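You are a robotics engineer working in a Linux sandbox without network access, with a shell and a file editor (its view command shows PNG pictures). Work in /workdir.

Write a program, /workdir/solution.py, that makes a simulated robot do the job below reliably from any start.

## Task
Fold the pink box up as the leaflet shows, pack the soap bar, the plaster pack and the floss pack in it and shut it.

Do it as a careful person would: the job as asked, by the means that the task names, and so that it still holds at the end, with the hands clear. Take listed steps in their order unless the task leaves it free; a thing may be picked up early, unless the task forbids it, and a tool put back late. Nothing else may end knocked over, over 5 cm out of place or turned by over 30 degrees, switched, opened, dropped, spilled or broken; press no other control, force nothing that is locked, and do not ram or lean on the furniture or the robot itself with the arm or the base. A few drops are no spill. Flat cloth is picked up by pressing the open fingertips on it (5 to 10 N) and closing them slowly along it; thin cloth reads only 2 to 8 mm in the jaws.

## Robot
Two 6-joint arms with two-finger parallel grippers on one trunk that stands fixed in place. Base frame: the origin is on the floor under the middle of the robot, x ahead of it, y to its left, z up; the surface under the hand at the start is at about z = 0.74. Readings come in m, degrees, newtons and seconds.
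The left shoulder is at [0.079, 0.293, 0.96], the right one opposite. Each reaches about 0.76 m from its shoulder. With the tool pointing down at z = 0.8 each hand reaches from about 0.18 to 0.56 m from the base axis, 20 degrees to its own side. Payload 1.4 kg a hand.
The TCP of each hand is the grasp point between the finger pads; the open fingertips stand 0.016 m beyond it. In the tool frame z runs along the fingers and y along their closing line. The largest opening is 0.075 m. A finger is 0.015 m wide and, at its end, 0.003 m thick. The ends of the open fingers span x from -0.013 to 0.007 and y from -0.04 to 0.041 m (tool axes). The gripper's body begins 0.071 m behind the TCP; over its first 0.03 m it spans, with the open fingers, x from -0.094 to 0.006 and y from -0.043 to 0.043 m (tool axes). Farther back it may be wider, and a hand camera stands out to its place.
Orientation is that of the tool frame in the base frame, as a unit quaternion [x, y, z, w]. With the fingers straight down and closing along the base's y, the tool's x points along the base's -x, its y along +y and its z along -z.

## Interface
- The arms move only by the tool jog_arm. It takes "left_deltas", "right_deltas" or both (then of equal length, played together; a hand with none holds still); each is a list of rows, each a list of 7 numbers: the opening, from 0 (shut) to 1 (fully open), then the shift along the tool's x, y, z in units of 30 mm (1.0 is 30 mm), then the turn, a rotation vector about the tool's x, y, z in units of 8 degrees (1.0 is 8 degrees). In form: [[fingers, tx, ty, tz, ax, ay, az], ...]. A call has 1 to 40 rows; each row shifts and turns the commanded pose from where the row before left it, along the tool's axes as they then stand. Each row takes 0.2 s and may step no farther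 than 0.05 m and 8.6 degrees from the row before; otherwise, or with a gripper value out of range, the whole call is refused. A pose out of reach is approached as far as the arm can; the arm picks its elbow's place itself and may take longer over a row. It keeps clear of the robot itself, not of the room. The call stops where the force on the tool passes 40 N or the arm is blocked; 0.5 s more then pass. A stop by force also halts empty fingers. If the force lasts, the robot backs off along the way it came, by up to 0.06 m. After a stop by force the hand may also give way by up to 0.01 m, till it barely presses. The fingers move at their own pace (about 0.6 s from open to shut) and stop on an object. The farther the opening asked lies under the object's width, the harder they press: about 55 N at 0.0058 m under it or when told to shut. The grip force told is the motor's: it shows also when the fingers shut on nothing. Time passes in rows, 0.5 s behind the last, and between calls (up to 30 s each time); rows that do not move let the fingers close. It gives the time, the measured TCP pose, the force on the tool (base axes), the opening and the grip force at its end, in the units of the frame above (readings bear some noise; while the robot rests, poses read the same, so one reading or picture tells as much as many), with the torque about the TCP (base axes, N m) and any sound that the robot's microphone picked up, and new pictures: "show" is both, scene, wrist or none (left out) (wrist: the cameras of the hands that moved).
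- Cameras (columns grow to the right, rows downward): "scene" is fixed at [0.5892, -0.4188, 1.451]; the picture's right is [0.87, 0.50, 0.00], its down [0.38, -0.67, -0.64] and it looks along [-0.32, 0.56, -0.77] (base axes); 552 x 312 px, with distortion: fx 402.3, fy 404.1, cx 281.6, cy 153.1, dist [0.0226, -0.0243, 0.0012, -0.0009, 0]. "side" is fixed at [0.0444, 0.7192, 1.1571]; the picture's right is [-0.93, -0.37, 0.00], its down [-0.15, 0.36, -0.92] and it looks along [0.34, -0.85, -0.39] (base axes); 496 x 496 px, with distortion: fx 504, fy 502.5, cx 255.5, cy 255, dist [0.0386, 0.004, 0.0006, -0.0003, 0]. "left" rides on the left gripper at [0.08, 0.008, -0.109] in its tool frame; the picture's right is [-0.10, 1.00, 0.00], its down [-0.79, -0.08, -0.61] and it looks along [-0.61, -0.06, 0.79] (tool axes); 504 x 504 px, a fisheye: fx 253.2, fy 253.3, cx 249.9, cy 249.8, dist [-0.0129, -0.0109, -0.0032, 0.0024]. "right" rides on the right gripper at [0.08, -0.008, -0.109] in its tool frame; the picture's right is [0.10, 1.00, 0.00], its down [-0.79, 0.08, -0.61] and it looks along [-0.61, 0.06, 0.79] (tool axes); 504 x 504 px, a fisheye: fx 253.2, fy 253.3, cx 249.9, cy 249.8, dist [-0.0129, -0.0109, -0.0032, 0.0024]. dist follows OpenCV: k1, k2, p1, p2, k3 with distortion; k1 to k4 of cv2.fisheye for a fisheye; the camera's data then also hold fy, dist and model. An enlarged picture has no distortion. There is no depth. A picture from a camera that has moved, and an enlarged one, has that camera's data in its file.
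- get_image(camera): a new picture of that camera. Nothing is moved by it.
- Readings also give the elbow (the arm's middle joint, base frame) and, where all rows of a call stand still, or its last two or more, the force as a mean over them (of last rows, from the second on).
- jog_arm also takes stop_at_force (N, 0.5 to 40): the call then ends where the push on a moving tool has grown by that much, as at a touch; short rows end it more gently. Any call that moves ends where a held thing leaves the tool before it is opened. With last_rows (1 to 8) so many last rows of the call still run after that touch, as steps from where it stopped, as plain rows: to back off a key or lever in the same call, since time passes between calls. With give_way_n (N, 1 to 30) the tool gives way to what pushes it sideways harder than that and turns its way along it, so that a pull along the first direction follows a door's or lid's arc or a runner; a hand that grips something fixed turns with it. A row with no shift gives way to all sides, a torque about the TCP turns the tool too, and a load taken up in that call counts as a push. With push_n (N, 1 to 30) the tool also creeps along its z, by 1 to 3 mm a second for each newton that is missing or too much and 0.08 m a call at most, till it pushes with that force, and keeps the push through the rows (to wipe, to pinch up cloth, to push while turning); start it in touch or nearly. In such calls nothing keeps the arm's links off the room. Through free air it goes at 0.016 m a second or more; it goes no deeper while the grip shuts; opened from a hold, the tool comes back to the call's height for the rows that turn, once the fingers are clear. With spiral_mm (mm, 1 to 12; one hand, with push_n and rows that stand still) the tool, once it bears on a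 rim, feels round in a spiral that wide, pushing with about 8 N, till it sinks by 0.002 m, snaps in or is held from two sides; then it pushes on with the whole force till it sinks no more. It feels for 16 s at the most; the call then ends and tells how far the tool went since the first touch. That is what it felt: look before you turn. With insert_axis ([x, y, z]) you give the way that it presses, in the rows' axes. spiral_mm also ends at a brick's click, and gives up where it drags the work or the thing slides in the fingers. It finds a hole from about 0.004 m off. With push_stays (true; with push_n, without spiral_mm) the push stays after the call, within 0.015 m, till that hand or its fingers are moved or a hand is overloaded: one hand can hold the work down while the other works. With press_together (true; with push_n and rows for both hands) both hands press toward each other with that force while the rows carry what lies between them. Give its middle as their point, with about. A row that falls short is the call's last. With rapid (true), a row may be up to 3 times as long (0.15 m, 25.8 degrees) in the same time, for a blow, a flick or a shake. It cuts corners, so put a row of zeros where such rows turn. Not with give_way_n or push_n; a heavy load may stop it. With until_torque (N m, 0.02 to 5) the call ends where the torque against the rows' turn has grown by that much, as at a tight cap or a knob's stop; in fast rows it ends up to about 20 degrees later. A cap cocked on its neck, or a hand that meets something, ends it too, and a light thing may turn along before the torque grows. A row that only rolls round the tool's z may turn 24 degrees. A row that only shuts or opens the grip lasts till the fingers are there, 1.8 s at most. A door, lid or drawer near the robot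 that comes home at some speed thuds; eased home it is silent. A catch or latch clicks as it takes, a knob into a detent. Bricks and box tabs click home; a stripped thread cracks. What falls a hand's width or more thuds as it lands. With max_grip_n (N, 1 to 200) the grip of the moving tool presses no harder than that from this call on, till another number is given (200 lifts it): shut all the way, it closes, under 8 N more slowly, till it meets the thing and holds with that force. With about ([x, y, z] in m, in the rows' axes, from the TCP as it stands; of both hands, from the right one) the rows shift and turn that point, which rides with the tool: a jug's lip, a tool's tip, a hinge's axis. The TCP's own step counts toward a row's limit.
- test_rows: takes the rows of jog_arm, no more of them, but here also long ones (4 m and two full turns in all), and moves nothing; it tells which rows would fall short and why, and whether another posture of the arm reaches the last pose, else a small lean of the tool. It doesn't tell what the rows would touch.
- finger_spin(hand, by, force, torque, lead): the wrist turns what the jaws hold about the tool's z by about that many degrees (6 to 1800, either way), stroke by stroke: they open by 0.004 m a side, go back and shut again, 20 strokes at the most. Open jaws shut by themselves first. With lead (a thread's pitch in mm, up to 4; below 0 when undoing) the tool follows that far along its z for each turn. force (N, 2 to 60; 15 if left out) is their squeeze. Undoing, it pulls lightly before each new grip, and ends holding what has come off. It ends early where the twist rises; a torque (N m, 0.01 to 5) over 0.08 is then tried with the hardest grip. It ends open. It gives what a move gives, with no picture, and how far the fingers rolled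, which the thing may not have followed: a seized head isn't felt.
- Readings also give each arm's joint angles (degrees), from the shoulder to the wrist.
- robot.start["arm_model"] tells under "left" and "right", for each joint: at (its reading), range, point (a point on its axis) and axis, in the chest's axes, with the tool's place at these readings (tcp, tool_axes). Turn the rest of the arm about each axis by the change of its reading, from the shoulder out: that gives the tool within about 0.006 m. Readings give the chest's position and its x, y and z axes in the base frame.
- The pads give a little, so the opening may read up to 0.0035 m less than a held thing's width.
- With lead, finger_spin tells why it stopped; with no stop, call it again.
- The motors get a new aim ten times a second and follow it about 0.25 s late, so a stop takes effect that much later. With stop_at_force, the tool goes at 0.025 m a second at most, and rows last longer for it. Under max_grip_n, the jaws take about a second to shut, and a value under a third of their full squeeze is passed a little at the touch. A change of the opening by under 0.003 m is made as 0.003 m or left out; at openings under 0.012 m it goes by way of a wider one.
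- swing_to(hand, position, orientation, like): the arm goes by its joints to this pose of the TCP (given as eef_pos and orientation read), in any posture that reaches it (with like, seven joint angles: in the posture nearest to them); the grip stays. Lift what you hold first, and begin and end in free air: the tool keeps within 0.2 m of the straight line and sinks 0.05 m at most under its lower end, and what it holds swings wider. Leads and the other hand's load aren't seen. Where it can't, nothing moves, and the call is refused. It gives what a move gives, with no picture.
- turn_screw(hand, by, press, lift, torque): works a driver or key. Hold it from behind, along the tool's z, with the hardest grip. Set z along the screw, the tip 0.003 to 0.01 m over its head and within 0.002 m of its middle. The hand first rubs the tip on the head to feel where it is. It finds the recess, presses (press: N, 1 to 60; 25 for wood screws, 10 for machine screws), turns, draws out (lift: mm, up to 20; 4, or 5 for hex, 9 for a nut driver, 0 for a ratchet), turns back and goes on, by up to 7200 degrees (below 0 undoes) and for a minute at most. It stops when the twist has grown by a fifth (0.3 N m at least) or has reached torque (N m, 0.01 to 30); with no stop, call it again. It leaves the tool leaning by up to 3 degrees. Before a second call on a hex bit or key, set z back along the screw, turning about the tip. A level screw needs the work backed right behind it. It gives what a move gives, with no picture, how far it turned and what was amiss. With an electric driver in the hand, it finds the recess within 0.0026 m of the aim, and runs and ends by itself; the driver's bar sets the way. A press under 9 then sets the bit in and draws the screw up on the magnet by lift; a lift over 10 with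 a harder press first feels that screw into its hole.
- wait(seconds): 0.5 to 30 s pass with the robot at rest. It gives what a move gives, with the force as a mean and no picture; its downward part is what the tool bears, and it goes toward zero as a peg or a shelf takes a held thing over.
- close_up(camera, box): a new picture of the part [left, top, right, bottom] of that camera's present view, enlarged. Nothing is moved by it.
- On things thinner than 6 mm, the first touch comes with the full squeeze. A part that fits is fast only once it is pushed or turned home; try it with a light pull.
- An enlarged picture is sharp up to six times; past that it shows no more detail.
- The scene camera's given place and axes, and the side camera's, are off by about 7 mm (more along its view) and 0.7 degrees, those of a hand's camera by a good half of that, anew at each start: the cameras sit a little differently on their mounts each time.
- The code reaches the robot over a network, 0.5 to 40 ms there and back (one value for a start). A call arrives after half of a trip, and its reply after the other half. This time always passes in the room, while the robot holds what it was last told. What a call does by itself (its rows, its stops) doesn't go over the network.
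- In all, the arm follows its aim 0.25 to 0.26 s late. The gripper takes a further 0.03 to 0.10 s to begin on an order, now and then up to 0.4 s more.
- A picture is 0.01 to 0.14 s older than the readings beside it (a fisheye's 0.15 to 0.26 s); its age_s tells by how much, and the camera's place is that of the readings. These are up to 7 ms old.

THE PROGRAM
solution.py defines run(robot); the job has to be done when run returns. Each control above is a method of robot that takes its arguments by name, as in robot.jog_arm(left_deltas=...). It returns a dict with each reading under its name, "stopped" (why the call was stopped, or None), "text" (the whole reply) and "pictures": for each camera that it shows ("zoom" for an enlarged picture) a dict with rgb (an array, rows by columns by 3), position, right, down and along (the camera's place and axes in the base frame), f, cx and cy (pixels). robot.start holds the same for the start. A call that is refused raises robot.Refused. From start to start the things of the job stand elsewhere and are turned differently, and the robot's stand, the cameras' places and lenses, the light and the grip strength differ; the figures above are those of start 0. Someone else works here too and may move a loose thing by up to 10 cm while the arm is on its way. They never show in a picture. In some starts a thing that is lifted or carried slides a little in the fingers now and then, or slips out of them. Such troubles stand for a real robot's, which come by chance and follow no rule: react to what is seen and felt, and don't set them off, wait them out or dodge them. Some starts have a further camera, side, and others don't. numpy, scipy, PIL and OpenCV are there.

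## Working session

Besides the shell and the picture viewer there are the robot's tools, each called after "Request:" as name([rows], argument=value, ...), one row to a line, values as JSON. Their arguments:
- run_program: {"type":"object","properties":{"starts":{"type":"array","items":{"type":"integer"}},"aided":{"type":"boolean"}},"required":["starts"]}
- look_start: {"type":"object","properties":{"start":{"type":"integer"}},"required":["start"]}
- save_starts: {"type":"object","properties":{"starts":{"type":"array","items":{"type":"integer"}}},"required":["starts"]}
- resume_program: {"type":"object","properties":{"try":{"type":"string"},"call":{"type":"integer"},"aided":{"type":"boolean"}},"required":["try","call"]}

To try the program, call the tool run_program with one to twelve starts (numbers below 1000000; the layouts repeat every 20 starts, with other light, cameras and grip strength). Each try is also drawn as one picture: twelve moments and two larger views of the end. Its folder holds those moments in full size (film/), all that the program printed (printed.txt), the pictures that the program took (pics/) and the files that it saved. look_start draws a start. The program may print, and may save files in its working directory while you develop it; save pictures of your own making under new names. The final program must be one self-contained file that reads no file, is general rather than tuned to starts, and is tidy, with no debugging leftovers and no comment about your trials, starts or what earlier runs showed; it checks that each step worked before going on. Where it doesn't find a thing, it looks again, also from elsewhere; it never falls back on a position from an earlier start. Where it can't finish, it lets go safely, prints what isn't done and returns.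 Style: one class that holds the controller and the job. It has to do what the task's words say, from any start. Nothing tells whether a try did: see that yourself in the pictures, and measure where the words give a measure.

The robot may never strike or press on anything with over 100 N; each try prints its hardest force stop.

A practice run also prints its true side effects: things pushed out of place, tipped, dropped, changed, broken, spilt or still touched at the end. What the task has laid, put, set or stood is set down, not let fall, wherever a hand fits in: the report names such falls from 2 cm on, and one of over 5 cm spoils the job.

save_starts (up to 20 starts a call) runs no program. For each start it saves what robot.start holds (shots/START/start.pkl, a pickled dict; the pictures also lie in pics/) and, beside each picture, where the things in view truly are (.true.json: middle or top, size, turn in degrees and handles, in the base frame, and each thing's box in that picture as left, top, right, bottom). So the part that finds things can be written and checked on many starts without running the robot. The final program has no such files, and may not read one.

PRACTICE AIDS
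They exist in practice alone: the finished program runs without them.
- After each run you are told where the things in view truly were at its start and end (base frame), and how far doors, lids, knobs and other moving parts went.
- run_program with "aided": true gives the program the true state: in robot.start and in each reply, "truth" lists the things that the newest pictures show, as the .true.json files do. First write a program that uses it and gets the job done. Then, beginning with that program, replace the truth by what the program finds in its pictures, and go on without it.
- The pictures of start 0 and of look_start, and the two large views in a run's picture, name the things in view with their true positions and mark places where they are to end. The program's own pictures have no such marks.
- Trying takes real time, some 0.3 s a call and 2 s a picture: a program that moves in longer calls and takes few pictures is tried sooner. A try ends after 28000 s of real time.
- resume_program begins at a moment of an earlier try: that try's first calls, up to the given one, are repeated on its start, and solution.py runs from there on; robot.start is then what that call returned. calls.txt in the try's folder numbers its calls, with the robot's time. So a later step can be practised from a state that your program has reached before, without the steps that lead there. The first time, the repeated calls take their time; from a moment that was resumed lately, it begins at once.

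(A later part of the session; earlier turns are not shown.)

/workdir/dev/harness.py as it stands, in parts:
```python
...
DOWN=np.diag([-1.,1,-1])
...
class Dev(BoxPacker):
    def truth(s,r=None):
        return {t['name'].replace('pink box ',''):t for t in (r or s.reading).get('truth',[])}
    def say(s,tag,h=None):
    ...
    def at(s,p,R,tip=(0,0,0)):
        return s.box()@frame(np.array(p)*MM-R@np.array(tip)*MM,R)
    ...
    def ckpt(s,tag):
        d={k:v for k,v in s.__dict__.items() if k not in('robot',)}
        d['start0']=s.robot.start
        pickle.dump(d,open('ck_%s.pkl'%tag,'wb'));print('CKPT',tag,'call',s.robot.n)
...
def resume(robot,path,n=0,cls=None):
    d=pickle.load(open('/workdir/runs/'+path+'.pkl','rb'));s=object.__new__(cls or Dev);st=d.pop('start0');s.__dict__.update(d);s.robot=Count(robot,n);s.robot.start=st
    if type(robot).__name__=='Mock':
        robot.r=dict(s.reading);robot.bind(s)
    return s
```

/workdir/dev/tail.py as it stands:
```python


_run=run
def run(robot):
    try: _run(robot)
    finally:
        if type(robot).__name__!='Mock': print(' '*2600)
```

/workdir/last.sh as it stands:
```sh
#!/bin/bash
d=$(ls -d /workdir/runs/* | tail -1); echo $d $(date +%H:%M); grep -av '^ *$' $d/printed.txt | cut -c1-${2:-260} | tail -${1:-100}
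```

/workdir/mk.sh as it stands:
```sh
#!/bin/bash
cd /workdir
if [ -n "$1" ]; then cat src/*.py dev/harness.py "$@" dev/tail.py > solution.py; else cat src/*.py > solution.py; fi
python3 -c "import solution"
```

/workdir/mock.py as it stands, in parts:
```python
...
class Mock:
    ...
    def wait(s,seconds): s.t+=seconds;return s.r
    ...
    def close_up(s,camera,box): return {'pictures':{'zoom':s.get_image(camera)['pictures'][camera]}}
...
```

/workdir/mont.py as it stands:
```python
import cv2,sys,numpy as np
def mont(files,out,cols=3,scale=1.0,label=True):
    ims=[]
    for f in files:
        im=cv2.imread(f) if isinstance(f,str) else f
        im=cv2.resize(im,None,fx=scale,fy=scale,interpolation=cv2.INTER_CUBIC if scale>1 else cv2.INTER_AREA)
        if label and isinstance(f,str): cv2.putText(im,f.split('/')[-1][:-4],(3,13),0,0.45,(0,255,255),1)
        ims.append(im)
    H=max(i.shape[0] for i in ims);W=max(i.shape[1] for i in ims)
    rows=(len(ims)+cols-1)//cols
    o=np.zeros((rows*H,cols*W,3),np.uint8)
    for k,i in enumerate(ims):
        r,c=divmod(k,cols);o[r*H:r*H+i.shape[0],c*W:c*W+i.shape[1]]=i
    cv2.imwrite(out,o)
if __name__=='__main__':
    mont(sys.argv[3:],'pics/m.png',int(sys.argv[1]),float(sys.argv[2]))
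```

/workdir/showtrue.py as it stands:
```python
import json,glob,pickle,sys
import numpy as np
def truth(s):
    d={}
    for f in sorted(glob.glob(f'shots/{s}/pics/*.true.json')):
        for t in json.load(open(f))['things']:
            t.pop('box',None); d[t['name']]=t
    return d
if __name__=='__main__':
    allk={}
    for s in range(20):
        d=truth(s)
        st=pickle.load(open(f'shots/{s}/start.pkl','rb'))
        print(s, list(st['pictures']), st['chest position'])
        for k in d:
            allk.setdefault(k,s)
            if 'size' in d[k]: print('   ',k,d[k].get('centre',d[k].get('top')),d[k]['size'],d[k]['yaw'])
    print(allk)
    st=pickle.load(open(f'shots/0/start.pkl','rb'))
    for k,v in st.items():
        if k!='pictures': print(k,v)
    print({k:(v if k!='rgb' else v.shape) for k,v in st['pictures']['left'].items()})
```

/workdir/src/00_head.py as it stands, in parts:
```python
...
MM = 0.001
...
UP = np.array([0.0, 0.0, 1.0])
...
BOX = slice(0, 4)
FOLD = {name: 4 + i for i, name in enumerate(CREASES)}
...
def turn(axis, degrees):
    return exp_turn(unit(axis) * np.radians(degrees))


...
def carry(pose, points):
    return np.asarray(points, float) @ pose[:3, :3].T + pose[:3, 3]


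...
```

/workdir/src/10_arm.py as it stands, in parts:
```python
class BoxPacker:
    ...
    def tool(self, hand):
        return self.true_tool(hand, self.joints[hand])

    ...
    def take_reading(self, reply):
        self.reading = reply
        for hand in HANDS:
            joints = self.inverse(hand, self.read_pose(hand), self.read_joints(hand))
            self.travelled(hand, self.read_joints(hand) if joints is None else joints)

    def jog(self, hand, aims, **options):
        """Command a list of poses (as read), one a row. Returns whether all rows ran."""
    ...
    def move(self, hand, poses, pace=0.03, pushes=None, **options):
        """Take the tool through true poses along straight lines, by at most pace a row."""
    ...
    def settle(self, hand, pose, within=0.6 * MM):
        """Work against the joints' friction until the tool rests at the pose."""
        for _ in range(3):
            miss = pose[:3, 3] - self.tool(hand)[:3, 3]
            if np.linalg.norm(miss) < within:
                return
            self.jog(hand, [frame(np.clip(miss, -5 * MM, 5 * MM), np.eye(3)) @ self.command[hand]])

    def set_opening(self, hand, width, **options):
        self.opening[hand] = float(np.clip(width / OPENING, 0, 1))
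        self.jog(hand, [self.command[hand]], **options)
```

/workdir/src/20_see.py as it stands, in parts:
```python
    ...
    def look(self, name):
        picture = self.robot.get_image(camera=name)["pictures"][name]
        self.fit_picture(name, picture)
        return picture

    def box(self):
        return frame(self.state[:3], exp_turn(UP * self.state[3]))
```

Request:
resume_program(try="008_start5", call=24, aided=true)

```text
start 5: the program ran to its end; ended at 58 s after 21 calls; force stops 0; side effects: none; picture: runs/011_start5/film.png
truly, at the start (base frame, m): pink box middle [0.329, -0.015, 0.741], turned 7.0 degrees; soap bar middle [0.549, 0.208, 0.75], turned 98.0 degrees; pink box inside top [0.329, -0.014, 0.743], turned 7.0 degrees; plaster pack middle [0.529, 0.059, 0.749], turned -75.0 degrees; floss pack middle [0.548, -0.097, 0.749], turned -102.0 degrees; pink box front wall middle [0.342, -0.121, 0.741], turned to -0.0 degrees (shut 90.0, open 0.0); pink box wall top middle [0.345, -0.149, 0.741], turned to -0.0 degrees (shut 90.0, open 0.0); pink box inner wall middle [0.349, -0.176, 0.741], turned to 0.0 degrees (shut 90.0, open 0.0); pink box left front ear middle [0.232, -0.136, 0.741], turned to -0.0 degrees (shut 90.0, open 0.0); pink box left side middle [0.219, -0.029, 0.741], turned to 0.0 degrees (shut 90.0, open 0.0); pink box right front ear middle [0.452, -0.109, 0.741], turned to -0.0 degrees (shut 90.0, open 0.0); pink box right side middle [0.439, -0.002, 0.741], turned to 0.0 degrees (shut 90.0, open 0.0); pink box back wall middle [0.316, 0.09, 0.741], turned to -0.0 degrees (shut 90.0, open 0.0); pink box lid middle [0.304, 0.19, 0.741], turned to 0.0 degrees (shut 90.0, open 0.0); pink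 box left back ear middle [0.206, 0.076, 0.741], turned to 0.0 degrees (shut 90.0, open 0.0); pink box left lid wing middle [0.203, 0.181, 0.741], turned to 0.0 degrees (shut 90.0, open 0.0)
truly, at the end (base frame, m): pink box middle [0.307, -0.022, 0.742], turned 5.0 degrees; soap bar middle [0.549, 0.208, 0.75], turned 98.0 degrees; pink box inside top [0.307, -0.02, 0.743], turned 5.0 degrees; plaster pack middle [0.529, 0.059, 0.749], turned -75.0 degrees; floss pack middle [0.548, -0.097, 0.749], turned -102.0 degrees; pink box right side middle [0.418, -0.013, 0.742], turned to 2.0 degrees (shut 90.0, open 0.0); pink box right back ear middle [0.409, 0.093, 0.742], turned to 0.0 degrees (shut 90.0, open 0.0); pink box right front ear middle [0.427, -0.12, 0.742], turned to -0.0 degrees (shut 90.0, open 0.0); pink box back wall middle [0.299, 0.084, 0.742], turned to 0.0 degrees (shut 90.0, open 0.0); pink box front wall middle [0.316, -0.128, 0.742], turned to 0.0 degrees (shut 90.0, open 0.0); pink box lid flap middle [0.282, 0.281, 0.741], turned to 0.0 degrees (shut 90.0, open 0.0); pink box wall top middle [0.318, -0.156, 0.742], turned to -0.0 degrees (shut 90.0, open 0.0); pink box right lid wing middle [0.391, 0.196, 0.742], turned to 0.0 degrees (shut 90.0, open 0.0); pink box inner wall middle [0.321, -0.183, 0.742], turned to -0.0 degrees (shut 90.0, open 0.0); pink box lid middle [0.29, 0.185, 0.742], turned to -0.0 degrees (shut 90.0, open 0.0); pink box left side middle [0.197, -0.031, 0.742], turned to 0.0 degrees (shut 90.0, open 0.0)
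truly, parts that move: pink box front wall turns from 90 (shut) to 0 (open) degrees: -0 at the start, -0 to -0 on the way, 0 at the end; pink box wall top turns from 90 (shut) to 0 (open) degrees: -0 at the start, -0 to -0 on the way, -0 at the end; pink box inner wall turns from 90 (shut) to 0 (open) degrees: 0 at the start, 0 to 0 on the way, -0 at the end; pink box left front ear turns from 90 (shut) to 0 (open) degrees: -0 at the start, -0 to -0 on the way, -0 at the end; pink box left side turns from 90 (shut) to 0 (open) degrees: 0 at the start, 0 to 0 on the way, 0 at the end; pink box right front ear turns from 90 (shut) to 0 (open) degrees: -0 at the start, -0 to -0 on the way, -0 at the end; pink box right side turns from 90 (shut) to 0 (open) degrees: 0 at the start, 0 to 12.9 on the way, 2 at the end; pink box back wall turns from 90 (shut) to 0 (open) degrees: -0 at the start, -0 to -0 on the way, 0 at the end
```

```bash
cd /workdir; ./last.sh
```

```text
/workdir/runs/011_start5 18:26
sag [array([ 0. , -1. ,  0.2, 11.6, -1.4,  0. ]), array([0. , 0.5, 0.3, 1.2, 1. , 0. ])]
 31.7 down: tcp[109.5   2.1  20.4] F[1.  1.3 3.6] cmd-rd[ -3.7  -1.6 -12.9] box[0.329, -0.015, 0.741] 7.0 t0 
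 33.4 in: tcp[106.5   3.1  19.7] F[3.8 2.6 2.7] cmd-rd[-13.6  -2.5 -11.6] box[0.329, -0.015, 0.741] 7.0 t0 
box [323.5 -10.8 741.9 138.9]
 37.0 press: tcp[108.3   2.3  14.4] F[ 0.4  0.1 19.6] cmd-rd[-19.4  -6.7 -63.7] box[0.329, -0.015, 0.741] 7.0 t0 
 42.6 pinch 56.6: tcp[106.9   2.4  14.8] F[ 1.3  0.6 18.2] cmd-rd[-18.   -6.6 -63.9] box[0.328, -0.015, 0.741] 7.0 t0 RS1
 44.3 roll3 56.2: tcp[105.5   2.5  18.8] F[ 1.2  0.1 13.8] cmd-rd[-14.6  -5.7 -44.4] box[0.328, -0.015, 0.741] 7.0 t0 RS7
 45.5 roll8 56.2: tcp[103.2   2.5  21.3] F[ 1.9 -0.1 14.1] cmd-rd[-21.  -10.  -43.9] box[0.328, -0.015, 0.741] 7.0 t0 RS13
 47.5 roll15 38.9: tcp[95.1  1.2 21.9] F[-2.5 -1.1 14.1] cmd-rd[-24.7 -14.2 -42.1] box[0.33, -0.015, 0.741] 7.0 t0 RS2
 48.7 roll22 38.9: tcp[91.6  2.6 23.5] F[-0.3  0.3 13.7] cmd-rd[-32.4 -20.  -43.1] box[0.33, -0.015, 0.741] 7.0 t0 RS2
 49.8 roll30 38.5: tcp[87.2  2.5 25.5] F[ 0.9  1.4 12.9] cmd-rd[-37.9 -26.3 -46. ] box[0.33, -0.015, 0.741] 7.0 t0 RS2
 50.8 open: tcp[98.2  3.3 35.3] F[ 1.9 -0.2 12.3] cmd-rd[-49.  -28.1 -55.1] box[0.329, -0.015, 0.741] 7.0 t0 RS2
 54.3 wait: tcp[98.2  3.3 35.3] F[ 2.2  0.1 12.8] cmd-rd[-49.  -28.1 -55.1] box[0.329, -0.015, 0.741] 7.0 t0 RS2
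 57.6 off: tcp[92.9  1.5 95.6] F[-0.8  0.5  0.1] cmd-rd[1.4 0.9 3.4] box[0.307, -0.022, 0.742] 5.0 t0 RS2
CKPT up call 45
```

```bash
cd /workdir; ls runs/011_start5/pics | grep png; python3 mont.py 3 0.9 $(ls runs/011_start5/pics/*zoom.png | head -5) $(ls runs/011_start5/pics/*scene.png | head -1)
```

```text
033_right.png
036_right.png
039_zoom.png
043_zoom.png
045_zoom.png
047_zoom.png
050_zoom.png
052_zoom.png
053_scene.png
055_scene.png
```

View /workdir/pics/m.png

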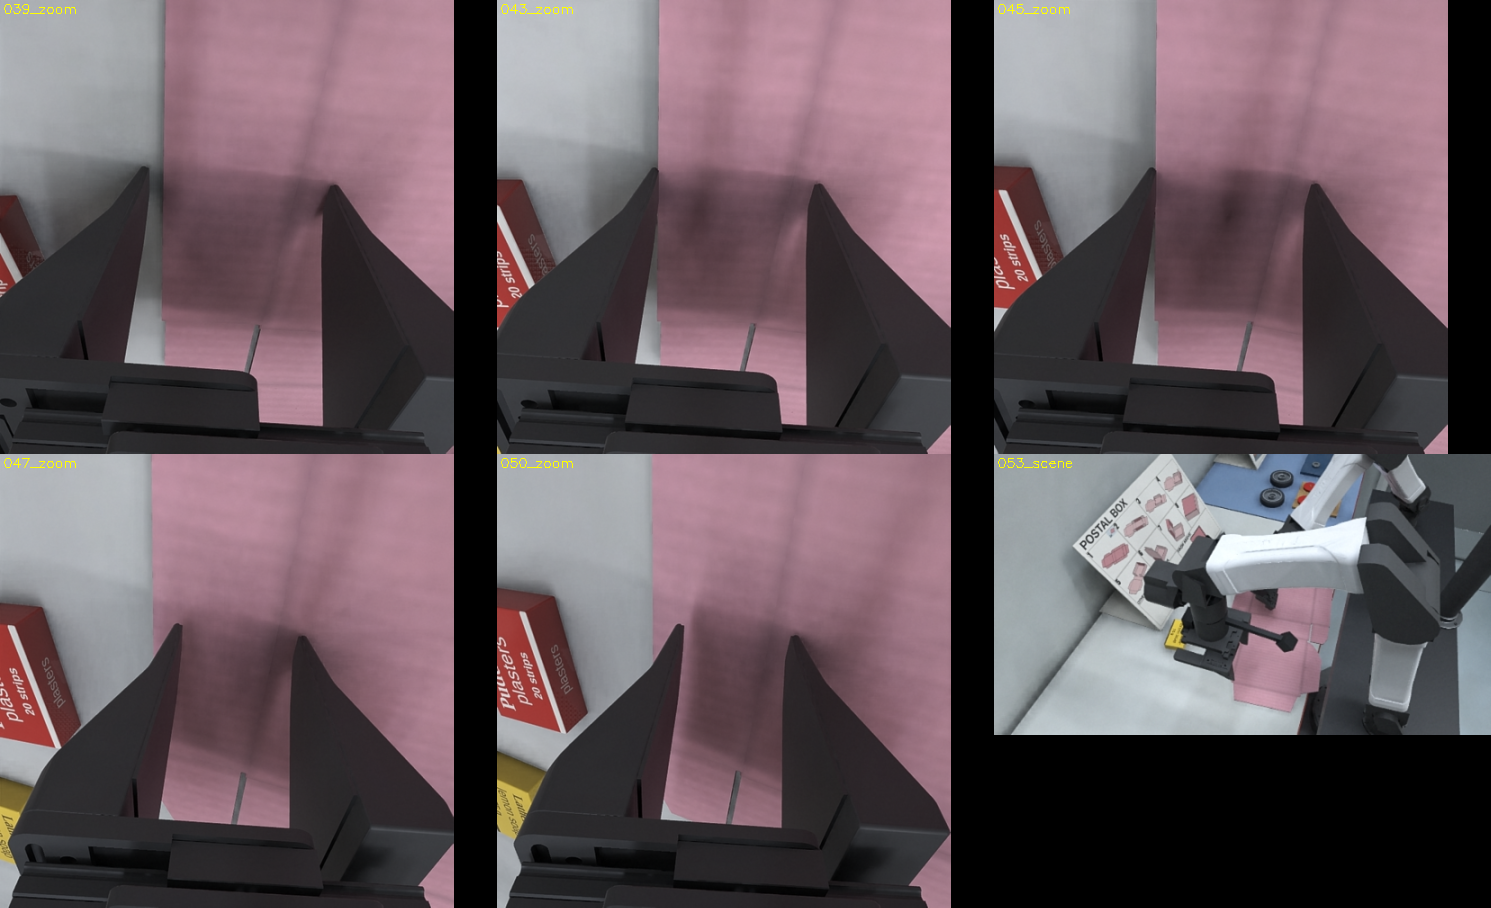

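```bash
cd /workdir; cat > dev/e6.py <<'E'
def run(robot):
    s=resume(robot,'008_start5/ck_cal',24);robot=s.robot
    F='right';w=62;y=0
    R=lambda a:turn(Y,-a)@turn(UP,90)@DOWN
    sg=np.sign((R(0)@Y)[0])
    for fz,grip in((26,17),):
        t2=np.array((2,sg*w/2,16));t1=np.array((2,-sg*w/2,16))
        s.opening[F]=w/75
        s.move(F,[s.at([139,y,50],R(-3),t2),s.at([139,y,12],R(-3),t2)]);s.look(F)
        s.move(F,[s.at([139,y,6],R(-3),t2)]);s.settle(F,s.at([139,y,6],R(-3),t2))
        s.move(F,[s.at([139,y,0],R(-3),t2)],0.004,[(-3*UP,t2*MM)]);s.say('down',F)
        p1=np.array([139-w,y,3])
        s.move(F,[s.at(p1,R(-2.6),t1)],0.008,[(-6*UP,t2*MM),(-(fz-4)*UP,t1*MM)]);s.say('press',F)
        robot.close_up(camera=F,box=[130,130,370,370])
        s.set_opening(F,0.03,max_grip_n=grip);s.say('pinch %.1f'%(s.reading[F+'_width']*1000),F)
        w=s.reading[F+'_width']*1000;t1=np.array((2,-sg*w/2,16));t2=np.array((2,sg*w/2,16))
        p1=(carry(np.linalg.inv(s.box())@s.tool(F),t1*MM))*1000;p1[2]=3;print('p1',p1)
        for a in (10,18,26,34,42):
            s.move(F,[s.at(p1,R(a),t1)],0.01,[(-fz*UP,t1*MM),(4*UP,t2*MM)]);s.say('roll%d %.1f'%(a,s.reading[F+'_width']*1000),F)
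            if s.reading[F+'_width']<0.035:break
        robot.close_up(camera=F,box=[130,130,370,370])
        s.move(F,[s.at(p1,R(a),t1)],0.01,[(-8*UP,t1*MM)])
        s.set_opening(F,0.075,show='scene');s.say('open',F)
        s.take_reading(robot.wait(seconds=3));s.say('wait',F)
        s.move(F,[s.at(p1+[0,0,70],R(20),t1)],0.01,show='scene');s.say('off',F);s.ckpt('up')
E
./mk.sh dev/e6.py; python3 mock.py 5 | tail -20 | cut -c1-150; rm -f ck_*.pkl
```

```text
  6.6 down: tcp[99.6 -0.8  2. ] F[-0.3  0.5 -0.6] cmd-rd[2.4 1.5 3.7] box[0.329, -0.015, 0.741] 7.0 t0 
  9.5 press: tcp[ 74.1  -9.4 -85.6] F[-0.3  0.5 -0.6] cmd-rd[2.6 1.9 3.6] box[0.329, -0.015, 0.741] 7.0 t0 
 10.2 pinch 30.0: tcp[ 74.1  -9.4 -85.6] F[-0.3  0.5 -0.6] cmd-rd[2.6 1.9 3.6] box[0.329, -0.015, 0.741] 7.0 t0 
p1 [ 56.7 -11.5   3. ]
 12.1 roll10 30.0: tcp[ 19.6 -28.4 -46.6] F[-0.3  0.5 -0.6] cmd-rd[2.5 1.8 3.3] box[0.329, -0.015, 0.741] 7.0 t0 
 14.5 open: tcp[ 48.9 -16.7  -7.1] F[-0.3  0.5 -0.6] cmd-rd[2.4 1.6 3.5] box[0.329, -0.015, 0.741] 7.0 t0 
 14.5 wait: tcp[ 48.9 -16.7  -7.1] F[-0.3  0.5 -0.6] cmd-rd[2.4 1.6 3.5] box[0.329, -0.015, 0.741] 7.0 t0 
 20.0 off: tcp[ 63.2 -10.5  90. ] F[-0.3  0.5 -0.6] cmd-rd[2.2 1.1 3.5] box[0.329, -0.015, 0.741] 7.0 t0 
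CKPT up call 38
mock time 19.999999999999982
```

Request:
resume_program(try="008_start5", call=24, aided=true)

```text
start 5: the program ran to its end; ended at 58 s after 18 calls; force stops 0; side effects: none; picture: runs/012_start5/film.png
truly, at the start (base frame, m): pink box middle [0.329, -0.015, 0.741], turned 7.0 degrees; soap bar middle [0.549, 0.208, 0.75], turned 98.0 degrees; pink box inside top [0.329, -0.014, 0.743], turned 7.0 degrees; plaster pack middle [0.529, 0.059, 0.749], turned -75.0 degrees; floss pack middle [0.548, -0.097, 0.749], turned -102.0 degrees; pink box front wall middle [0.342, -0.121, 0.741], turned to -0.0 degrees (shut 90.0, open 0.0); pink box wall top middle [0.345, -0.149, 0.741], turned to -0.0 degrees (shut 90.0, open 0.0); pink box inner wall middle [0.349, -0.176, 0.741], turned to 0.0 degrees (shut 90.0, open 0.0); pink box left front ear middle [0.232, -0.136, 0.741], turned to -0.0 degrees (shut 90.0, open 0.0); pink box left side middle [0.219, -0.029, 0.741], turned to 0.0 degrees (shut 90.0, open 0.0); pink box right front ear middle [0.452, -0.109, 0.741], turned to -0.0 degrees (shut 90.0, open 0.0); pink box right side middle [0.439, -0.002, 0.741], turned to 0.0 degrees (shut 90.0, open 0.0); pink box back wall middle [0.316, 0.09, 0.741], turned to -0.0 degrees (shut 90.0, open 0.0); pink box lid middle [0.304, 0.19, 0.741], turned to 0.0 degrees (shut 90.0, open 0.0); pink box left back ear middle [0.206, 0.076, 0.741], turned to 0.0 degrees (shut 90.0, open 0.0); pink box left lid wing middle [0.203, 0.181, 0.741], turned to 0.0 degrees (shut 90.0, open 0.0)
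truly, at the end (base frame, m): pink box middle [0.294, -0.018, 0.742], turned 4.0 degrees; soap bar middle [0.549, 0.208, 0.75], turned 98.0 degrees; pink box inside top [0.294, -0.017, 0.743], turned 4.0 degrees; plaster pack middle [0.529, 0.059, 0.749], turned -75.0 degrees; floss pack middle [0.548, -0.097, 0.749], turned -102.0 degrees; pink box right side middle [0.405, -0.01, 0.744], turned to 5.7 degrees (shut 90.0, open 0.0); pink box right back ear middle [0.397, 0.095, 0.744], turned to 0.0 degrees (shut 90.0, open 0.0); pink box right front ear middle [0.413, -0.117, 0.744], turned to 0.0 degrees (shut 90.0, open 0.0); pink box back wall middle [0.286, 0.088, 0.742], turned to -0.0 degrees (shut 90.0, open 0.0); pink box front wall middle [0.302, -0.124, 0.742], turned to 0.0 degrees (shut 90.0, open 0.0); pink box lid flap middle [0.272, 0.284, 0.741], turned to 0.0 degrees (shut 90.0, open 0.0); pink box wall top middle [0.304, -0.152, 0.742], turned to -0.0 degrees (shut 90.0, open 0.0); pink box right lid wing middle [0.379, 0.199, 0.742], turned to 0.0 degrees (shut 90.0, open 0.0); pink box lid middle [0.279, 0.188, 0.741], turned to 0.0 degrees (shut 90.0, open 0.0); pink box inner wall middle [0.306, -0.18, 0.742], turned to -0.0 degrees (shut 90.0, open 0.0); pink box left side middle [0.183, -0.027, 0.742], turned to 0.0 degrees (shut 90.0, open 0.0)
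truly, parts that move: pink box front wall turns from 90 (shut) to 0 (open) degrees: -0 at the start, -0 to 0.1 on the way, 0 at the end; pink box wall top turns from 90 (shut) to 0 (open) degrees: -0 at the start, -0 to -0 on the way, -0 at the end; pink box inner wall turns from 90 (shut) to 0 (open) degrees: 0 at the start, 0 to 0 on the way, -0 at the end; pink box left front ear turns from 90 (shut) to 0 (open) degrees: -0 at the start, -0 to -0 on the way, -0 at the end; pink box left side turns from 90 (shut) to 0 (open) degrees: 0 at the start, 0 to 0 on the way, 0 at the end; pink box right front ear turns from 90 (shut) to 0 (open) degrees: -0 at the start, -0 to -0 on the way, 0 at the end; pink box right side turns from 90 (shut) to 0 (open) degrees: 0 at the start, 0 to 22.6 on the way, 5.7 at the end; pink box back wall turns from 90 (shut) to 0 (open) degrees: -0 at the start, -0 to -0 on the way, -0 at the end
```

```bash
cd /workdir; ./last.sh
```

```text
/workdir/runs/012_start5 18:29
 34.2 down: tcp[107.8   1.6  18.5] F[-0.4 -0.3  3.2] cmd-rd[ -5.4  -0.9 -12.5] box[0.329, -0.015, 0.741] 7.0 t0 
 37.1 press: tcp[106.9   1.9  13.3] F[-0.5  1.2 29.2] cmd-rd[-26.6 -12.4 -95.2] box[0.329, -0.015, 0.741] 7.0 t0 
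 42.7 pinch 59.6: tcp[106.2   1.9  12.7] F[-1.  -0.2 29.3] cmd-rd[-25.9 -12.3 -94.6] box[0.33, -0.015, 0.741] 7.0 t0 
p1 [75.6  0.1  3. ]
 44.5 roll10 58.8: tcp[101.1   3.5  21.6] F[ 0.  -0.1 23.4] cmd-rd[-34.3 -20.3 -70. ] box[0.33, -0.015, 0.741] 7.0 t0 RS16
 47.0 roll18 49.2: tcp[101.5   2.7  24. ] F[ 0.   0.2 22.2] cmd-rd[-53.5 -30.4 -70.6] box[0.329, -0.015, 0.741] 7.0 t0 RS23
 48.2 roll26 32.6: tcp[93.9  3.2 22.1] F[-1.2  0.6 19.8] cmd-rd[-61.5 -40.9 -69.8] box[0.329, -0.015, 0.742] 7.0 t0 RS5
 51.3 open: tcp[104.6   5.5  35. ] F[2.2 0.5 7.3] cmd-rd[-33.  -16.9 -36.3] box[0.321, -0.014, 0.741] 7.0 t0 RS6
 54.8 wait: tcp[104.4   5.5  34.9] F[1.5 1.3 8. ] cmd-rd[-32.9 -16.9 -36.2] box[0.321, -0.015, 0.741] 7.0 t0 RS6
 57.5 off: tcp[97.7  2.2 94. ] F[ 0.3  0.3 -0.2] cmd-rd[ 0.5 -0.3  4. ] box[0.294, -0.018, 0.742] 4.0 t0 RS6
CKPT up call 42
```

```bash
cd /workdir
cat > dev/e7.py <<'E'
def run(robot):
    s=resume(robot,'012_start5/ck_up',42);robot=s.robot
    F='right';y=0;fz=24
    s.state[:4]+=[-0.035,-0.003,0,np.radians(-3)];s.covariance[BOX,BOX]+=np.diag([.003,.003,0,.02])**2;s.state[FOLD['right side']]=np.radians(5.7)
    R=lambda a:turn(Y,-a)@turn(UP,90)@DOWN
    sg=np.sign((R(0)@Y)[0]);t1=lambda:np.array((2,-sg*s.reading[F+'_width']*500,16))
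    s.look(F)
    p1=np.array([66,y,3.])
    s.move(F,[s.at(p1+[0,0,15],R(-2),t1())]);s.look(F)
    s.move(F,[s.at(p1+[0,0,5],R(-2),t1())]);s.settle(F,s.at(p1+[0,0,5],R(-2),t1()))
    for i,(grip,top) in enumerate(((10,26),(10,26),(10,26),(10,30),(10,30))):
        s.move(F,[s.at(p1,R(0),t1())],0.02,[(-fz*UP,t1()*MM)]);s.say('press',F)
        s.set_opening(F,0.0,max_grip_n=grip);s.say('pinch %.1f %.1f'%(s.reading[F+'_width']*1000,s.reading[F+'_grip_force']),F)
        for a in (top/2,top):
            s.move(F,[s.at(p1,R(a),t1())],0.01,[(-fz*UP,t1()*MM),(3*UP,t1()*MM*[1,-1,1])]);s.say('roll%d %.1f'%(a,s.reading[F+'_width']*1000),F)
        robot.close_up(camera=F,box=[130,130,370,370])
        s.opening[F]=1;s.move(F,[s.at(p1,R(top),(2,-sg*37.5,16))],0.01,[(-fz/2*UP,t1()*MM)]);s.set_opening(F,0.075);s.say('open',F)
        s.ckpt('c%d'%i)
    s.move(F,[s.at(p1,R(10),t1())],0.02)
    s.take_reading(robot.wait(seconds=5));s.say('wait',F)
    s.move(F,[s.at(p1+[0,0,70],R(10),t1())],0.01,show='scene');s.say('off',F);s.ckpt('up')
E
./mk.sh dev/e7.py; python3 mock.py 5 | tail -20 | cut -c1-150; rm -f ck_*.pkl
```

```text
 23.0 roll13 0.0: tcp[ 10.8 -23.7 -42.1] F[ 0.3  0.3 -0.2] cmd-rd[0.7 0.6 3.6] box[0.294, -0.018, 0.742] 4.0 t0 RS6
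 24.1 roll26 0.0: tcp[ -8.7 -33.3 -49.1] F[ 0.3  0.3 -0.2] cmd-rd[0.7 0.6 3.5] box[0.294, -0.018, 0.742] 4.0 t0 RS6
 26.9 open: tcp[ 51.3 -16.4 -13.9] F[ 0.3  0.3 -0.2] cmd-rd[0.6 0.5 3.7] box[0.294, -0.018, 0.742] 4.0 t0 RS6
CKPT c2 call 68
 28.0 press: tcp[ 89.6  -5.8 -55.6] F[ 0.3  0.3 -0.2] cmd-rd[0.6 1.  3.9] box[0.294, -0.018, 0.742] 4.0 t0 RS6
 28.7 pinch 0.0 0.1: tcp[ 89.6  -5.8 -55.6] F[ 0.3  0.3 -0.2] cmd-rd[0.6 1.  3.9] box[0.294, -0.018, 0.742] 4.0 t0 RS6
 31.0 roll15 0.0: tcp[  7.3 -25.6 -42.8] F[ 0.3  0.3 -0.2] cmd-rd[0.7 0.6 3.6] box[0.294, -0.018, 0.742] 4.0 t0 RS6
 32.1 roll30 0.0: tcp[-12.2 -35.9 -52.3] F[ 0.3  0.3 -0.2] cmd-rd[0.7 0.6 3.5] box[0.294, -0.018, 0.742] 4.0 t0 RS6
 34.9 open: tcp[ 47.8 -17.8 -13.9] F[ 0.3  0.3 -0.2] cmd-rd[0.7 0.5 3.7] box[0.294, -0.018, 0.742] 4.0 t0 RS6
CKPT c3 call 75
 36.0 press: tcp[ 89.6  -5.8 -55.6] F[ 0.3  0.3 -0.2] cmd-rd[0.6 1.  3.9] box[0.294, -0.018, 0.742] 4.0 t0 RS6
 36.7 pinch 0.0 0.1: tcp[ 89.6  -5.8 -55.6] F[ 0.3  0.3 -0.2] cmd-rd[0.6 1.  3.9] box[0.294, -0.018, 0.742] 4.0 t0 RS6
 39.0 roll15 0.0: tcp[  7.3 -25.5 -42.8] F[ 0.3  0.3 -0.2] cmd-rd[0.7 0.6 3.6] box[0.294, -0.018, 0.742] 4.0 t0 RS6
 40.1 roll30 0.0: tcp[-12.2 -35.9 -52.3] F[ 0.3  0.3 -0.2] cmd-rd[0.7 0.6 3.5] box[0.294, -0.018, 0.742] 4.0 t0 RS6
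 42.9 open: tcp[ 47.8 -17.8 -13.9] F[ 0.3  0.3 -0.2] cmd-rd[0.7 0.5 3.7] box[0.294, -0.018, 0.742] 4.0 t0 RS6
CKPT c4 call 82
 44.2 wait: tcp[99.7  1.9 21.5] F[ 0.3  0.3 -0.2] cmd-rd[0.6 0.3 3.9] box[0.294, -0.018, 0.742] 4.0 t0 RS6
 51.3 off: tcp[99.7  2.2 91.4] F[ 0.3  0.3 -0.2] cmd-rd[ 0.6 -0.4  3.9] box[0.294, -0.018, 0.742] 4.0 t0 RS6
CKPT up call 85
mock time 51.30000000000008
```

Request:
resume_program(try="012_start5", call=42, aided=true)

```text
start 5: the program ran to its end; ended at 128 s after 45 calls; force stops 0; side effects: none; picture: runs/013_start5/film.png
truly, at the start (base frame, m): pink box middle [0.329, -0.015, 0.741], turned 7.0 degrees; soap bar middle [0.549, 0.208, 0.75], turned 98.0 degrees; pink box inside top [0.329, -0.014, 0.743], turned 7.0 degrees; plaster pack middle [0.529, 0.059, 0.749], turned -75.0 degrees; floss pack middle [0.548, -0.097, 0.749], turned -102.0 degrees; pink box front wall middle [0.342, -0.121, 0.741], turned to -0.0 degrees (shut 90.0, open 0.0); pink box wall top middle [0.345, -0.149, 0.741], turned to -0.0 degrees (shut 90.0, open 0.0); pink box inner wall middle [0.349, -0.176, 0.741], turned to 0.0 degrees (shut 90.0, open 0.0); pink box left front ear middle [0.232, -0.136, 0.741], turned to -0.0 degrees (shut 90.0, open 0.0); pink box left side middle [0.219, -0.029, 0.741], turned to 0.0 degrees (shut 90.0, open 0.0); pink box right front ear middle [0.452, -0.109, 0.741], turned to -0.0 degrees (shut 90.0, open 0.0); pink box right side middle [0.439, -0.002, 0.741], turned to 0.0 degrees (shut 90.0, open 0.0); pink box back wall middle [0.316, 0.09, 0.741], turned to -0.0 degrees (shut 90.0, open 0.0); pink box lid middle [0.304, 0.19, 0.741], turned to 0.0 degrees (shut 90.0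, open 0.0); pink box left back ear middle [0.206, 0.076, 0.741], turned to 0.0 degrees (shut 90.0, open 0.0); pink box left lid wing middle [0.203, 0.181, 0.741], turned to 0.0 degrees (shut 90.0, open 0.0)
truly, at the end (base frame, m): pink box middle [0.282, -0.018, 0.742], turned 3.0 degrees; soap bar middle [0.549, 0.208, 0.75], turned 98.0 degrees; pink box inside top [0.282, -0.016, 0.743], turned 3.0 degrees; plaster pack middle [0.529, 0.059, 0.749], turned -75.0 degrees; floss pack middle [0.548, -0.097, 0.749], turned -102.0 degrees; pink box right side middle [0.391, -0.012, 0.751], turned to 22.8 degrees (shut 90.0, open 0.0); pink box right back ear middle [0.385, 0.093, 0.751], turned to 0.0 degrees (shut 90.0, open 0.0); pink box right front ear middle [0.396, -0.12, 0.751], turned to 0.0 degrees (shut 90.0, open 0.0); pink box back wall middle [0.277, 0.089, 0.741], turned to -0.0 degrees (shut 90.0, open 0.0); pink box front wall middle [0.287, -0.124, 0.742], turned to 0.1 degrees (shut 90.0, open 0.0); pink box wall top middle [0.288, -0.152, 0.742], turned to -0.0 degrees (shut 90.0, open 0.0); pink box lid flap middle [0.267, 0.286, 0.742], turned to 0.0 degrees (shut 90.0, open 0.0); pink box inner wall middle [0.29, -0.179, 0.742], turned to -0.0 degrees (shut 90.0, open 0.0); pink box right lid wing middle [0.372, 0.198, 0.742], turned to 0.0 degrees (shut 90.0, open 0.0); pink box lid middle [0.272, 0.19, 0.741], turned to 0.0 degrees (shut 90.0, open 0.0); pink box left side middle [0.171, -0.023, 0.742], turned to 0.0 degrees (shut 90.0, open 0.0)
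truly, parts that move: pink box front wall turns from 90 (shut) to 0 (open) degrees: -0 at the start, -0 to 0.2 on the way, 0.1 at the end; pink box wall top turns from 90 (shut) to 0 (open) degrees: -0 at the start, -0 to -0 on the way, -0 at the end; pink box inner wall turns from 90 (shut) to 0 (open) degrees: 0 at the start, 0 to 0 on the way, -0 at the end; pink box left front ear turns from 90 (shut) to 0 (open) degrees: -0 at the start, -0 to -0 on the way, -0 at the end; pink box left side turns from 90 (shut) to 0 (open) degrees: 0 at the start, 0 to 0 on the way, 0 at the end; pink box right front ear turns from 90 (shut) to 0 (open) degrees: -0 at the start, -0 to -0 on the way, 0 at the end; pink box right side turns from 90 (shut) to 0 (open) degrees: 0 at the start, 0 to 51.7 on the way, 22.8 at the end; pink box back wall turns from 90 (shut) to 0 (open) degrees: -0 at the start, -0 to -0 on the way, -0 at the end
```

```bash
cd /workdir; ./last.sh
```

```text
/workdir/runs/013_start5 18:32
 63.1 press: tcp[103.2   3.   15.3] F[ 1.2  1.  25.6] cmd-rd[-11.   -9.2 -67.1] box[0.294, -0.018, 0.741] 4.0 t0 RS6
 68.7 pinch 69.2 7.9: tcp[101.5   2.6  14.9] F[ 1.2  0.4 23.9] cmd-rd[ -9.3  -8.5 -66.8] box[0.295, -0.018, 0.741] 4.0 t0 RS6
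 70.2 roll13 62.9: tcp[95.3  3.3 24. ] F[-0.1  2.5 20.6] cmd-rd[-30.4 -19.9 -56.5] box[0.293, -0.018, 0.741] 4.0 t0 RS21
 71.5 roll26 55.1: tcp[88.9  2.9 27.8] F[ 1.8  0.1 19.3] cmd-rd[-54.4 -33.  -61.2] box[0.292, -0.018, 0.741] 4.0 t0 RS36
 73.6 open: tcp[98.   3.7 33.5] F[ 1.9 -0.1  9.7] cmd-rd[-37.5 -20.7 -40.9] box[0.292, -0.018, 0.741] 4.0 t0 RS13
CKPT c0 call 56
 74.7 press: tcp[111.2   4.1  17.3] F[-1.2 -0.9 25.4] cmd-rd[-20.6 -10.9 -69.4] box[0.292, -0.018, 0.741] 4.0 t0 RS13
 80.3 pinch 55.9 10.5: tcp[104.6   3.9  15.9] F[-0.9 -0.1 25. ] cmd-rd[-13.3 -10.4 -68. ] box[0.293, -0.018, 0.741] 4.0 t0 RS13
 82.3 roll13 52.2: tcp[96.8  4.9 23. ] F[ 0.2  0.8 21.2] cmd-rd[-42.3 -24.4 -57.3] box[0.292, -0.018, 0.741] 4.0 t0 RS29
 83.9 roll26 45.1: tcp[90.1  5.3 25.3] F[ 3.2  0.4 18.4] cmd-rd[-62.7 -37.  -61.1] box[0.29, -0.018, 0.741] 4.0 t0 RS39
 86.2 open: tcp[101.5   5.4  33.6] F[ 1.  -0.1  9. ] cmd-rd[-42.  -23.3 -41.6] box[0.288, -0.018, 0.741] 4.0 t0 RS16
CKPT c1 call 63
 87.3 press: tcp[115.7   6.4  17.9] F[-0.3 -0.3 23.8] cmd-rd[-25.  -13.  -69.9] box[0.288, -0.018, 0.742] 4.0 t0 RS16
 92.9 pinch 46.2 7.5: tcp[104.9   5.7  15.6] F[-0.9 -0.3 24. ] cmd-rd[-13.5 -11.7 -67.7] box[0.289, -0.017, 0.742] 4.0 t0 RS14
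 95.0 roll13 45.1: tcp[96.3  6.8 22.1] F[ 2.3  0.3 19.4] cmd-rd[-49.3 -27.6 -57.4] box[0.289, -0.017, 0.741] 4.0 t0 RS30
 96.2 roll26 45.1: tcp[87.7  4.5 24.1] F[ 4.9  0.8 18.4] cmd-rd[-64.6 -37.7 -61.3] box[0.289, -0.017, 0.741] 4.0 t0 RS42
 98.5 open: tcp[99.   5.3 33.2] F[ 2.4  0.9 10. ] cmd-rd[-39.4 -23.1 -41.1] box[0.285, -0.018, 0.741] 4.0 t0 RS17
CKPT c2 call 70
 99.7 press: tcp[112.8   6.   17.6] F[ 0.5 -1.1 22.8] cmd-rd[-21.8 -12.7 -69.6] box[0.285, -0.018, 0.741] 4.0 t0 RS17
102.4 pinch 46.6 7.1: tcp[102.1   5.4  15.9] F[-1.6 -0.3 24.7] cmd-rd[-10.4 -11.6 -68. ] box[0.286, -0.017, 0.742] 4.0 t0 RS17
104.2 roll15 45.1: tcp[92.5  6.6 22.4] F[ 1.8  1.2 20.1] cmd-rd[-49.6 -28.9 -57.5] box[0.286, -0.017, 0.741] 4.0 t0 RS34
105.8 roll30 44.8: tcp[82.9  4.4 24.3] F[ 3.3  1.4 20.5] cmd-rd[-64.8 -40.7 -63.2] box[0.286, -0.017, 0.741] 4.0 t0 RS49
108.3 open: tcp[96.4  5.5 35.1] F[ 1.8 -0.5 11.3] cmd-rd[-40.8 -24.9 -42.9] box[0.285, -0.017, 0.741] 4.0 t0 RS20
CKPT c3 call 77
109.4 press: tcp[112.9   6.1  17.8] F[-1.3 -0.6 24.6] cmd-rd[-22.1 -13.1 -70. ] box[0.285, -0.017, 0.742] 4.0 t0 RS20
112.9 pinch 45.5 11.4: tcp[102.3   5.   15.8] F[-1.1 -0.8 24.1] cmd-rd[-10.5 -11.8 -68.2] box[0.286, -0.017, 0.741] 3.0 t0 RS20
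114.6 roll15 44.8: tcp[91.8  7.1 22.3] F[ 2.7  0.5 20.6] cmd-rd[-50.1 -29.1 -57.6] box[0.286, -0.017, 0.741] 3.0 t0 RS37
116.2 roll30 44.0: tcp[83.2  5.6 25.2] F[ 2.5  1.5 18.9] cmd-rd[-65.2 -41.9 -64.1] box[0.286, -0.017, 0.741] 3.0 t0 RS52
118.7 open: tcp[97.1  5.  35.4] F[ 1.4 -0.1 10.2] cmd-rd[-41.7 -24.4 -43.3] box[0.286, -0.017, 0.741] 3.0 t0 RS23
CKPT c4 call 84
125.4 wait: tcp[100.9   1.8  26.8] F[ 0.  -0.3 -0.2] cmd-rd[-0.4 -0.4 -1.7] box[0.282, -0.018, 0.742] 3.0 t0 RS23
127.5 off: tcp[99.6  2.3 93.1] F[ 0.  -0.1 -0.7] cmd-rd[0.3 0.2 2.3] box[0.282, -0.018, 0.742] 3.0 t0 RS23
CKPT up call 87
```

```bash
cd /workdir; python3 mont.py 3 0.8 $(ls runs/013_start5/pics/*zoom.png | head -5) $(ls runs/013_start5/pics/*scene.png | head -1); python3 -c "
from PIL import Image;print(Image.open('pics/m.png').size)"
```

```text
(1326, 806)
```

View /workdir/pics/m.png

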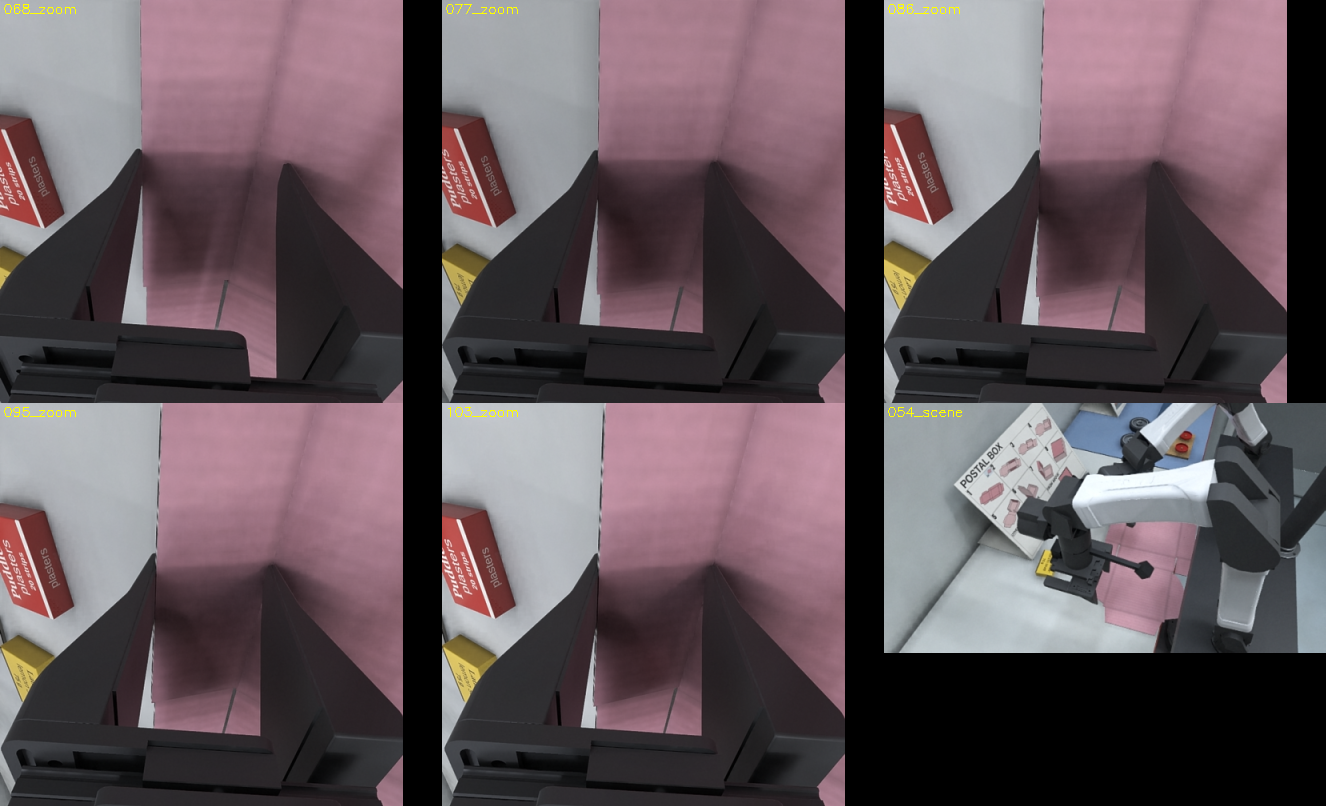

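```bash
cd /workdir
cat > dev/e8.py <<'E'
def run(robot):
    s=resume(robot,'013_start5/ck_up',87);robot=s.robot
    B,F='left','right'
    s.state[:4]+=[-0.012,0,0,np.radians(-1)];s.covariance[BOX,BOX]+=np.diag([.003,.003,0,.02])**2;s.state[FOLD['right side']]=np.radians(23)
    s.opening[F]=1;s.jog(F,[s.command[F]],max_grip_n=200)
    RF=turn(UP,90)@turn(Y,-28)@DOWN;sg=np.sign((RF@Y)[0]);t2=np.array((5,sg*37.5,15));y=-60
    s.move(F,[s.at([140,y,60],RF,t2)]);s.look(F)
    RB=turn(UP,-90)@turn(Y,-33)@DOWN;tb=np.array((5,0,15));s.opening[B]=0
    s.move(B,[s.at([15,52,60],RB,tb),s.at([15,52,10],RB,tb)]);s.look(B)
    s.move(B,[s.at([15,52,3],RB,tb)],0.01,[(-25*UP,tb*MM)]);s.say('hold',B)
    s.ckpt('hold')
    def tip(a):
        c,n=np.cos(np.radians(a)),np.sin(np.radians(a))
        return np.array([88+49*c,y,max(49*n-10,3)]) if a<=90 else np.array([86.5+39*c+1.5*n,y,1.5+39*n-1.5*c])
    def push(a):
        c,n=np.cos(np.radians(a)),np.sin(np.radians(a));r=np.clip((70-a)/30,0,1)*4
        return [(s.box()[:3,:3]@(4*np.array([-n,0,c])-r*np.array([c,0,n])),t2*MM)]
    now=23
    for top in (90,120,150,170):
        s.move(F,[s.at([tip(now)[0]+10,y,60],RF,t2),s.at(tip(now)+[8,0,0],RF,t2)],0.02);s.look(F)
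        for a in list(np.arange(now,top,20))+[top]:
            s.move(F,[s.at(tip(a),RF,t2)],0.006,push(a));s.say('a%d'%a,F)
        robot.close_up(camera=F,box=[100,100,400,400])
        s.move(F,[s.at(tip(a),RF,t2) for a in np.linspace(top,max(top-60,45),5)],0.006);s.say('back',F)
        s.move(F,[s.at([150,y,65],RF,t2)],0.01);s.say('off',F)
        s.take_reading(robot.wait(seconds=5));s.look(F);s.say('wait',F)
        now=s.truth().get('right side',{}).get('now',top/2);s.state[FOLD['right side']]=np.radians(now);s.ckpt('t%d'%top)
E
./mk.sh dev/e8.py; python3 mock.py 5 | grep -v "^ *[0-9.]* a[0-9]" | cut -c1-150|tail -30; rm -f ck_*.pkl
```

```text
  8.6 hold: tcp[-58.9 153.9 -31.1] F[0. 0. 0.] cmd-rd[ 0.6 -0.3  0.5] box[0.282, -0.018, 0.742] 3.0 t0 RS23
CKPT hold call 93
 20.1 back: tcp[ 84.8 -63.1  38.2] F[ 0.  -0.1 -0.7] cmd-rd[0.3 0.4 2. ] box[0.282, -0.018, 0.742] 3.0 t0 RS23
 21.6 off: tcp[112.3 -62.9  79. ] F[ 0.  -0.1 -0.7] cmd-rd[0.2 0.2 2. ] box[0.282, -0.018, 0.742] 3.0 t0 RS23
 21.6 wait: tcp[112.3 -62.9  79. ] F[ 0.  -0.1 -0.7] cmd-rd[0.2 0.2 2. ] box[0.282, -0.018, 0.742] 3.0 t0 RS23
CKPT t90 call 105
 40.0 back: tcp[ 74.7 -63.1  46.1] F[ 0.  -0.1 -0.7] cmd-rd[0.3 0.4 2. ] box[0.282, -0.018, 0.742] 3.0 t0 RS23
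 41.5 off: tcp[112.2 -63.   78.6] F[ 0.  -0.1 -0.7] cmd-rd[0.2 0.2 2. ] box[0.282, -0.018, 0.742] 3.0 t0 RS23
 41.5 wait: tcp[112.2 -63.   78.6] F[ 0.  -0.1 -0.7] cmd-rd[0.2 0.2 2. ] box[0.282, -0.018, 0.742] 3.0 t0 RS23
CKPT t120 call 118
 60.9 back: tcp[ 50.2 -63.1  52.7] F[ 0.  -0.1 -0.7] cmd-rd[0.3 0.4 1.9] box[0.282, -0.018, 0.742] 3.0 t0 RS23
 62.8 off: tcp[112.2 -63.   78.6] F[ 0.  -0.1 -0.7] cmd-rd[0.2 0.2 2. ] box[0.282, -0.018, 0.742] 3.0 t0 RS23
 62.8 wait: tcp[112.2 -63.   78.6] F[ 0.  -0.1 -0.7] cmd-rd[0.2 0.2 2. ] box[0.282, -0.018, 0.742] 3.0 t0 RS23
CKPT t150 call 133
 82.9 back: tcp[ 36.6 -63.2  51.9] F[ 0.  -0.1 -0.7] cmd-rd[0.3 0.4 1.9] box[0.282, -0.018, 0.742] 3.0 t0 RS23
 85.2 off: tcp[112.2 -63.   78.6] F[ 0.  -0.1 -0.7] cmd-rd[0.2 0.2 2. ] box[0.282, -0.018, 0.742] 3.0 t0 RS23
 85.2 wait: tcp[112.2 -63.   78.6] F[ 0.  -0.1 -0.7] cmd-rd[0.2 0.2 2. ] box[0.282, -0.018, 0.742] 3.0 t0 RS23
CKPT t170 call 149
mock time 90.20000000000037
```

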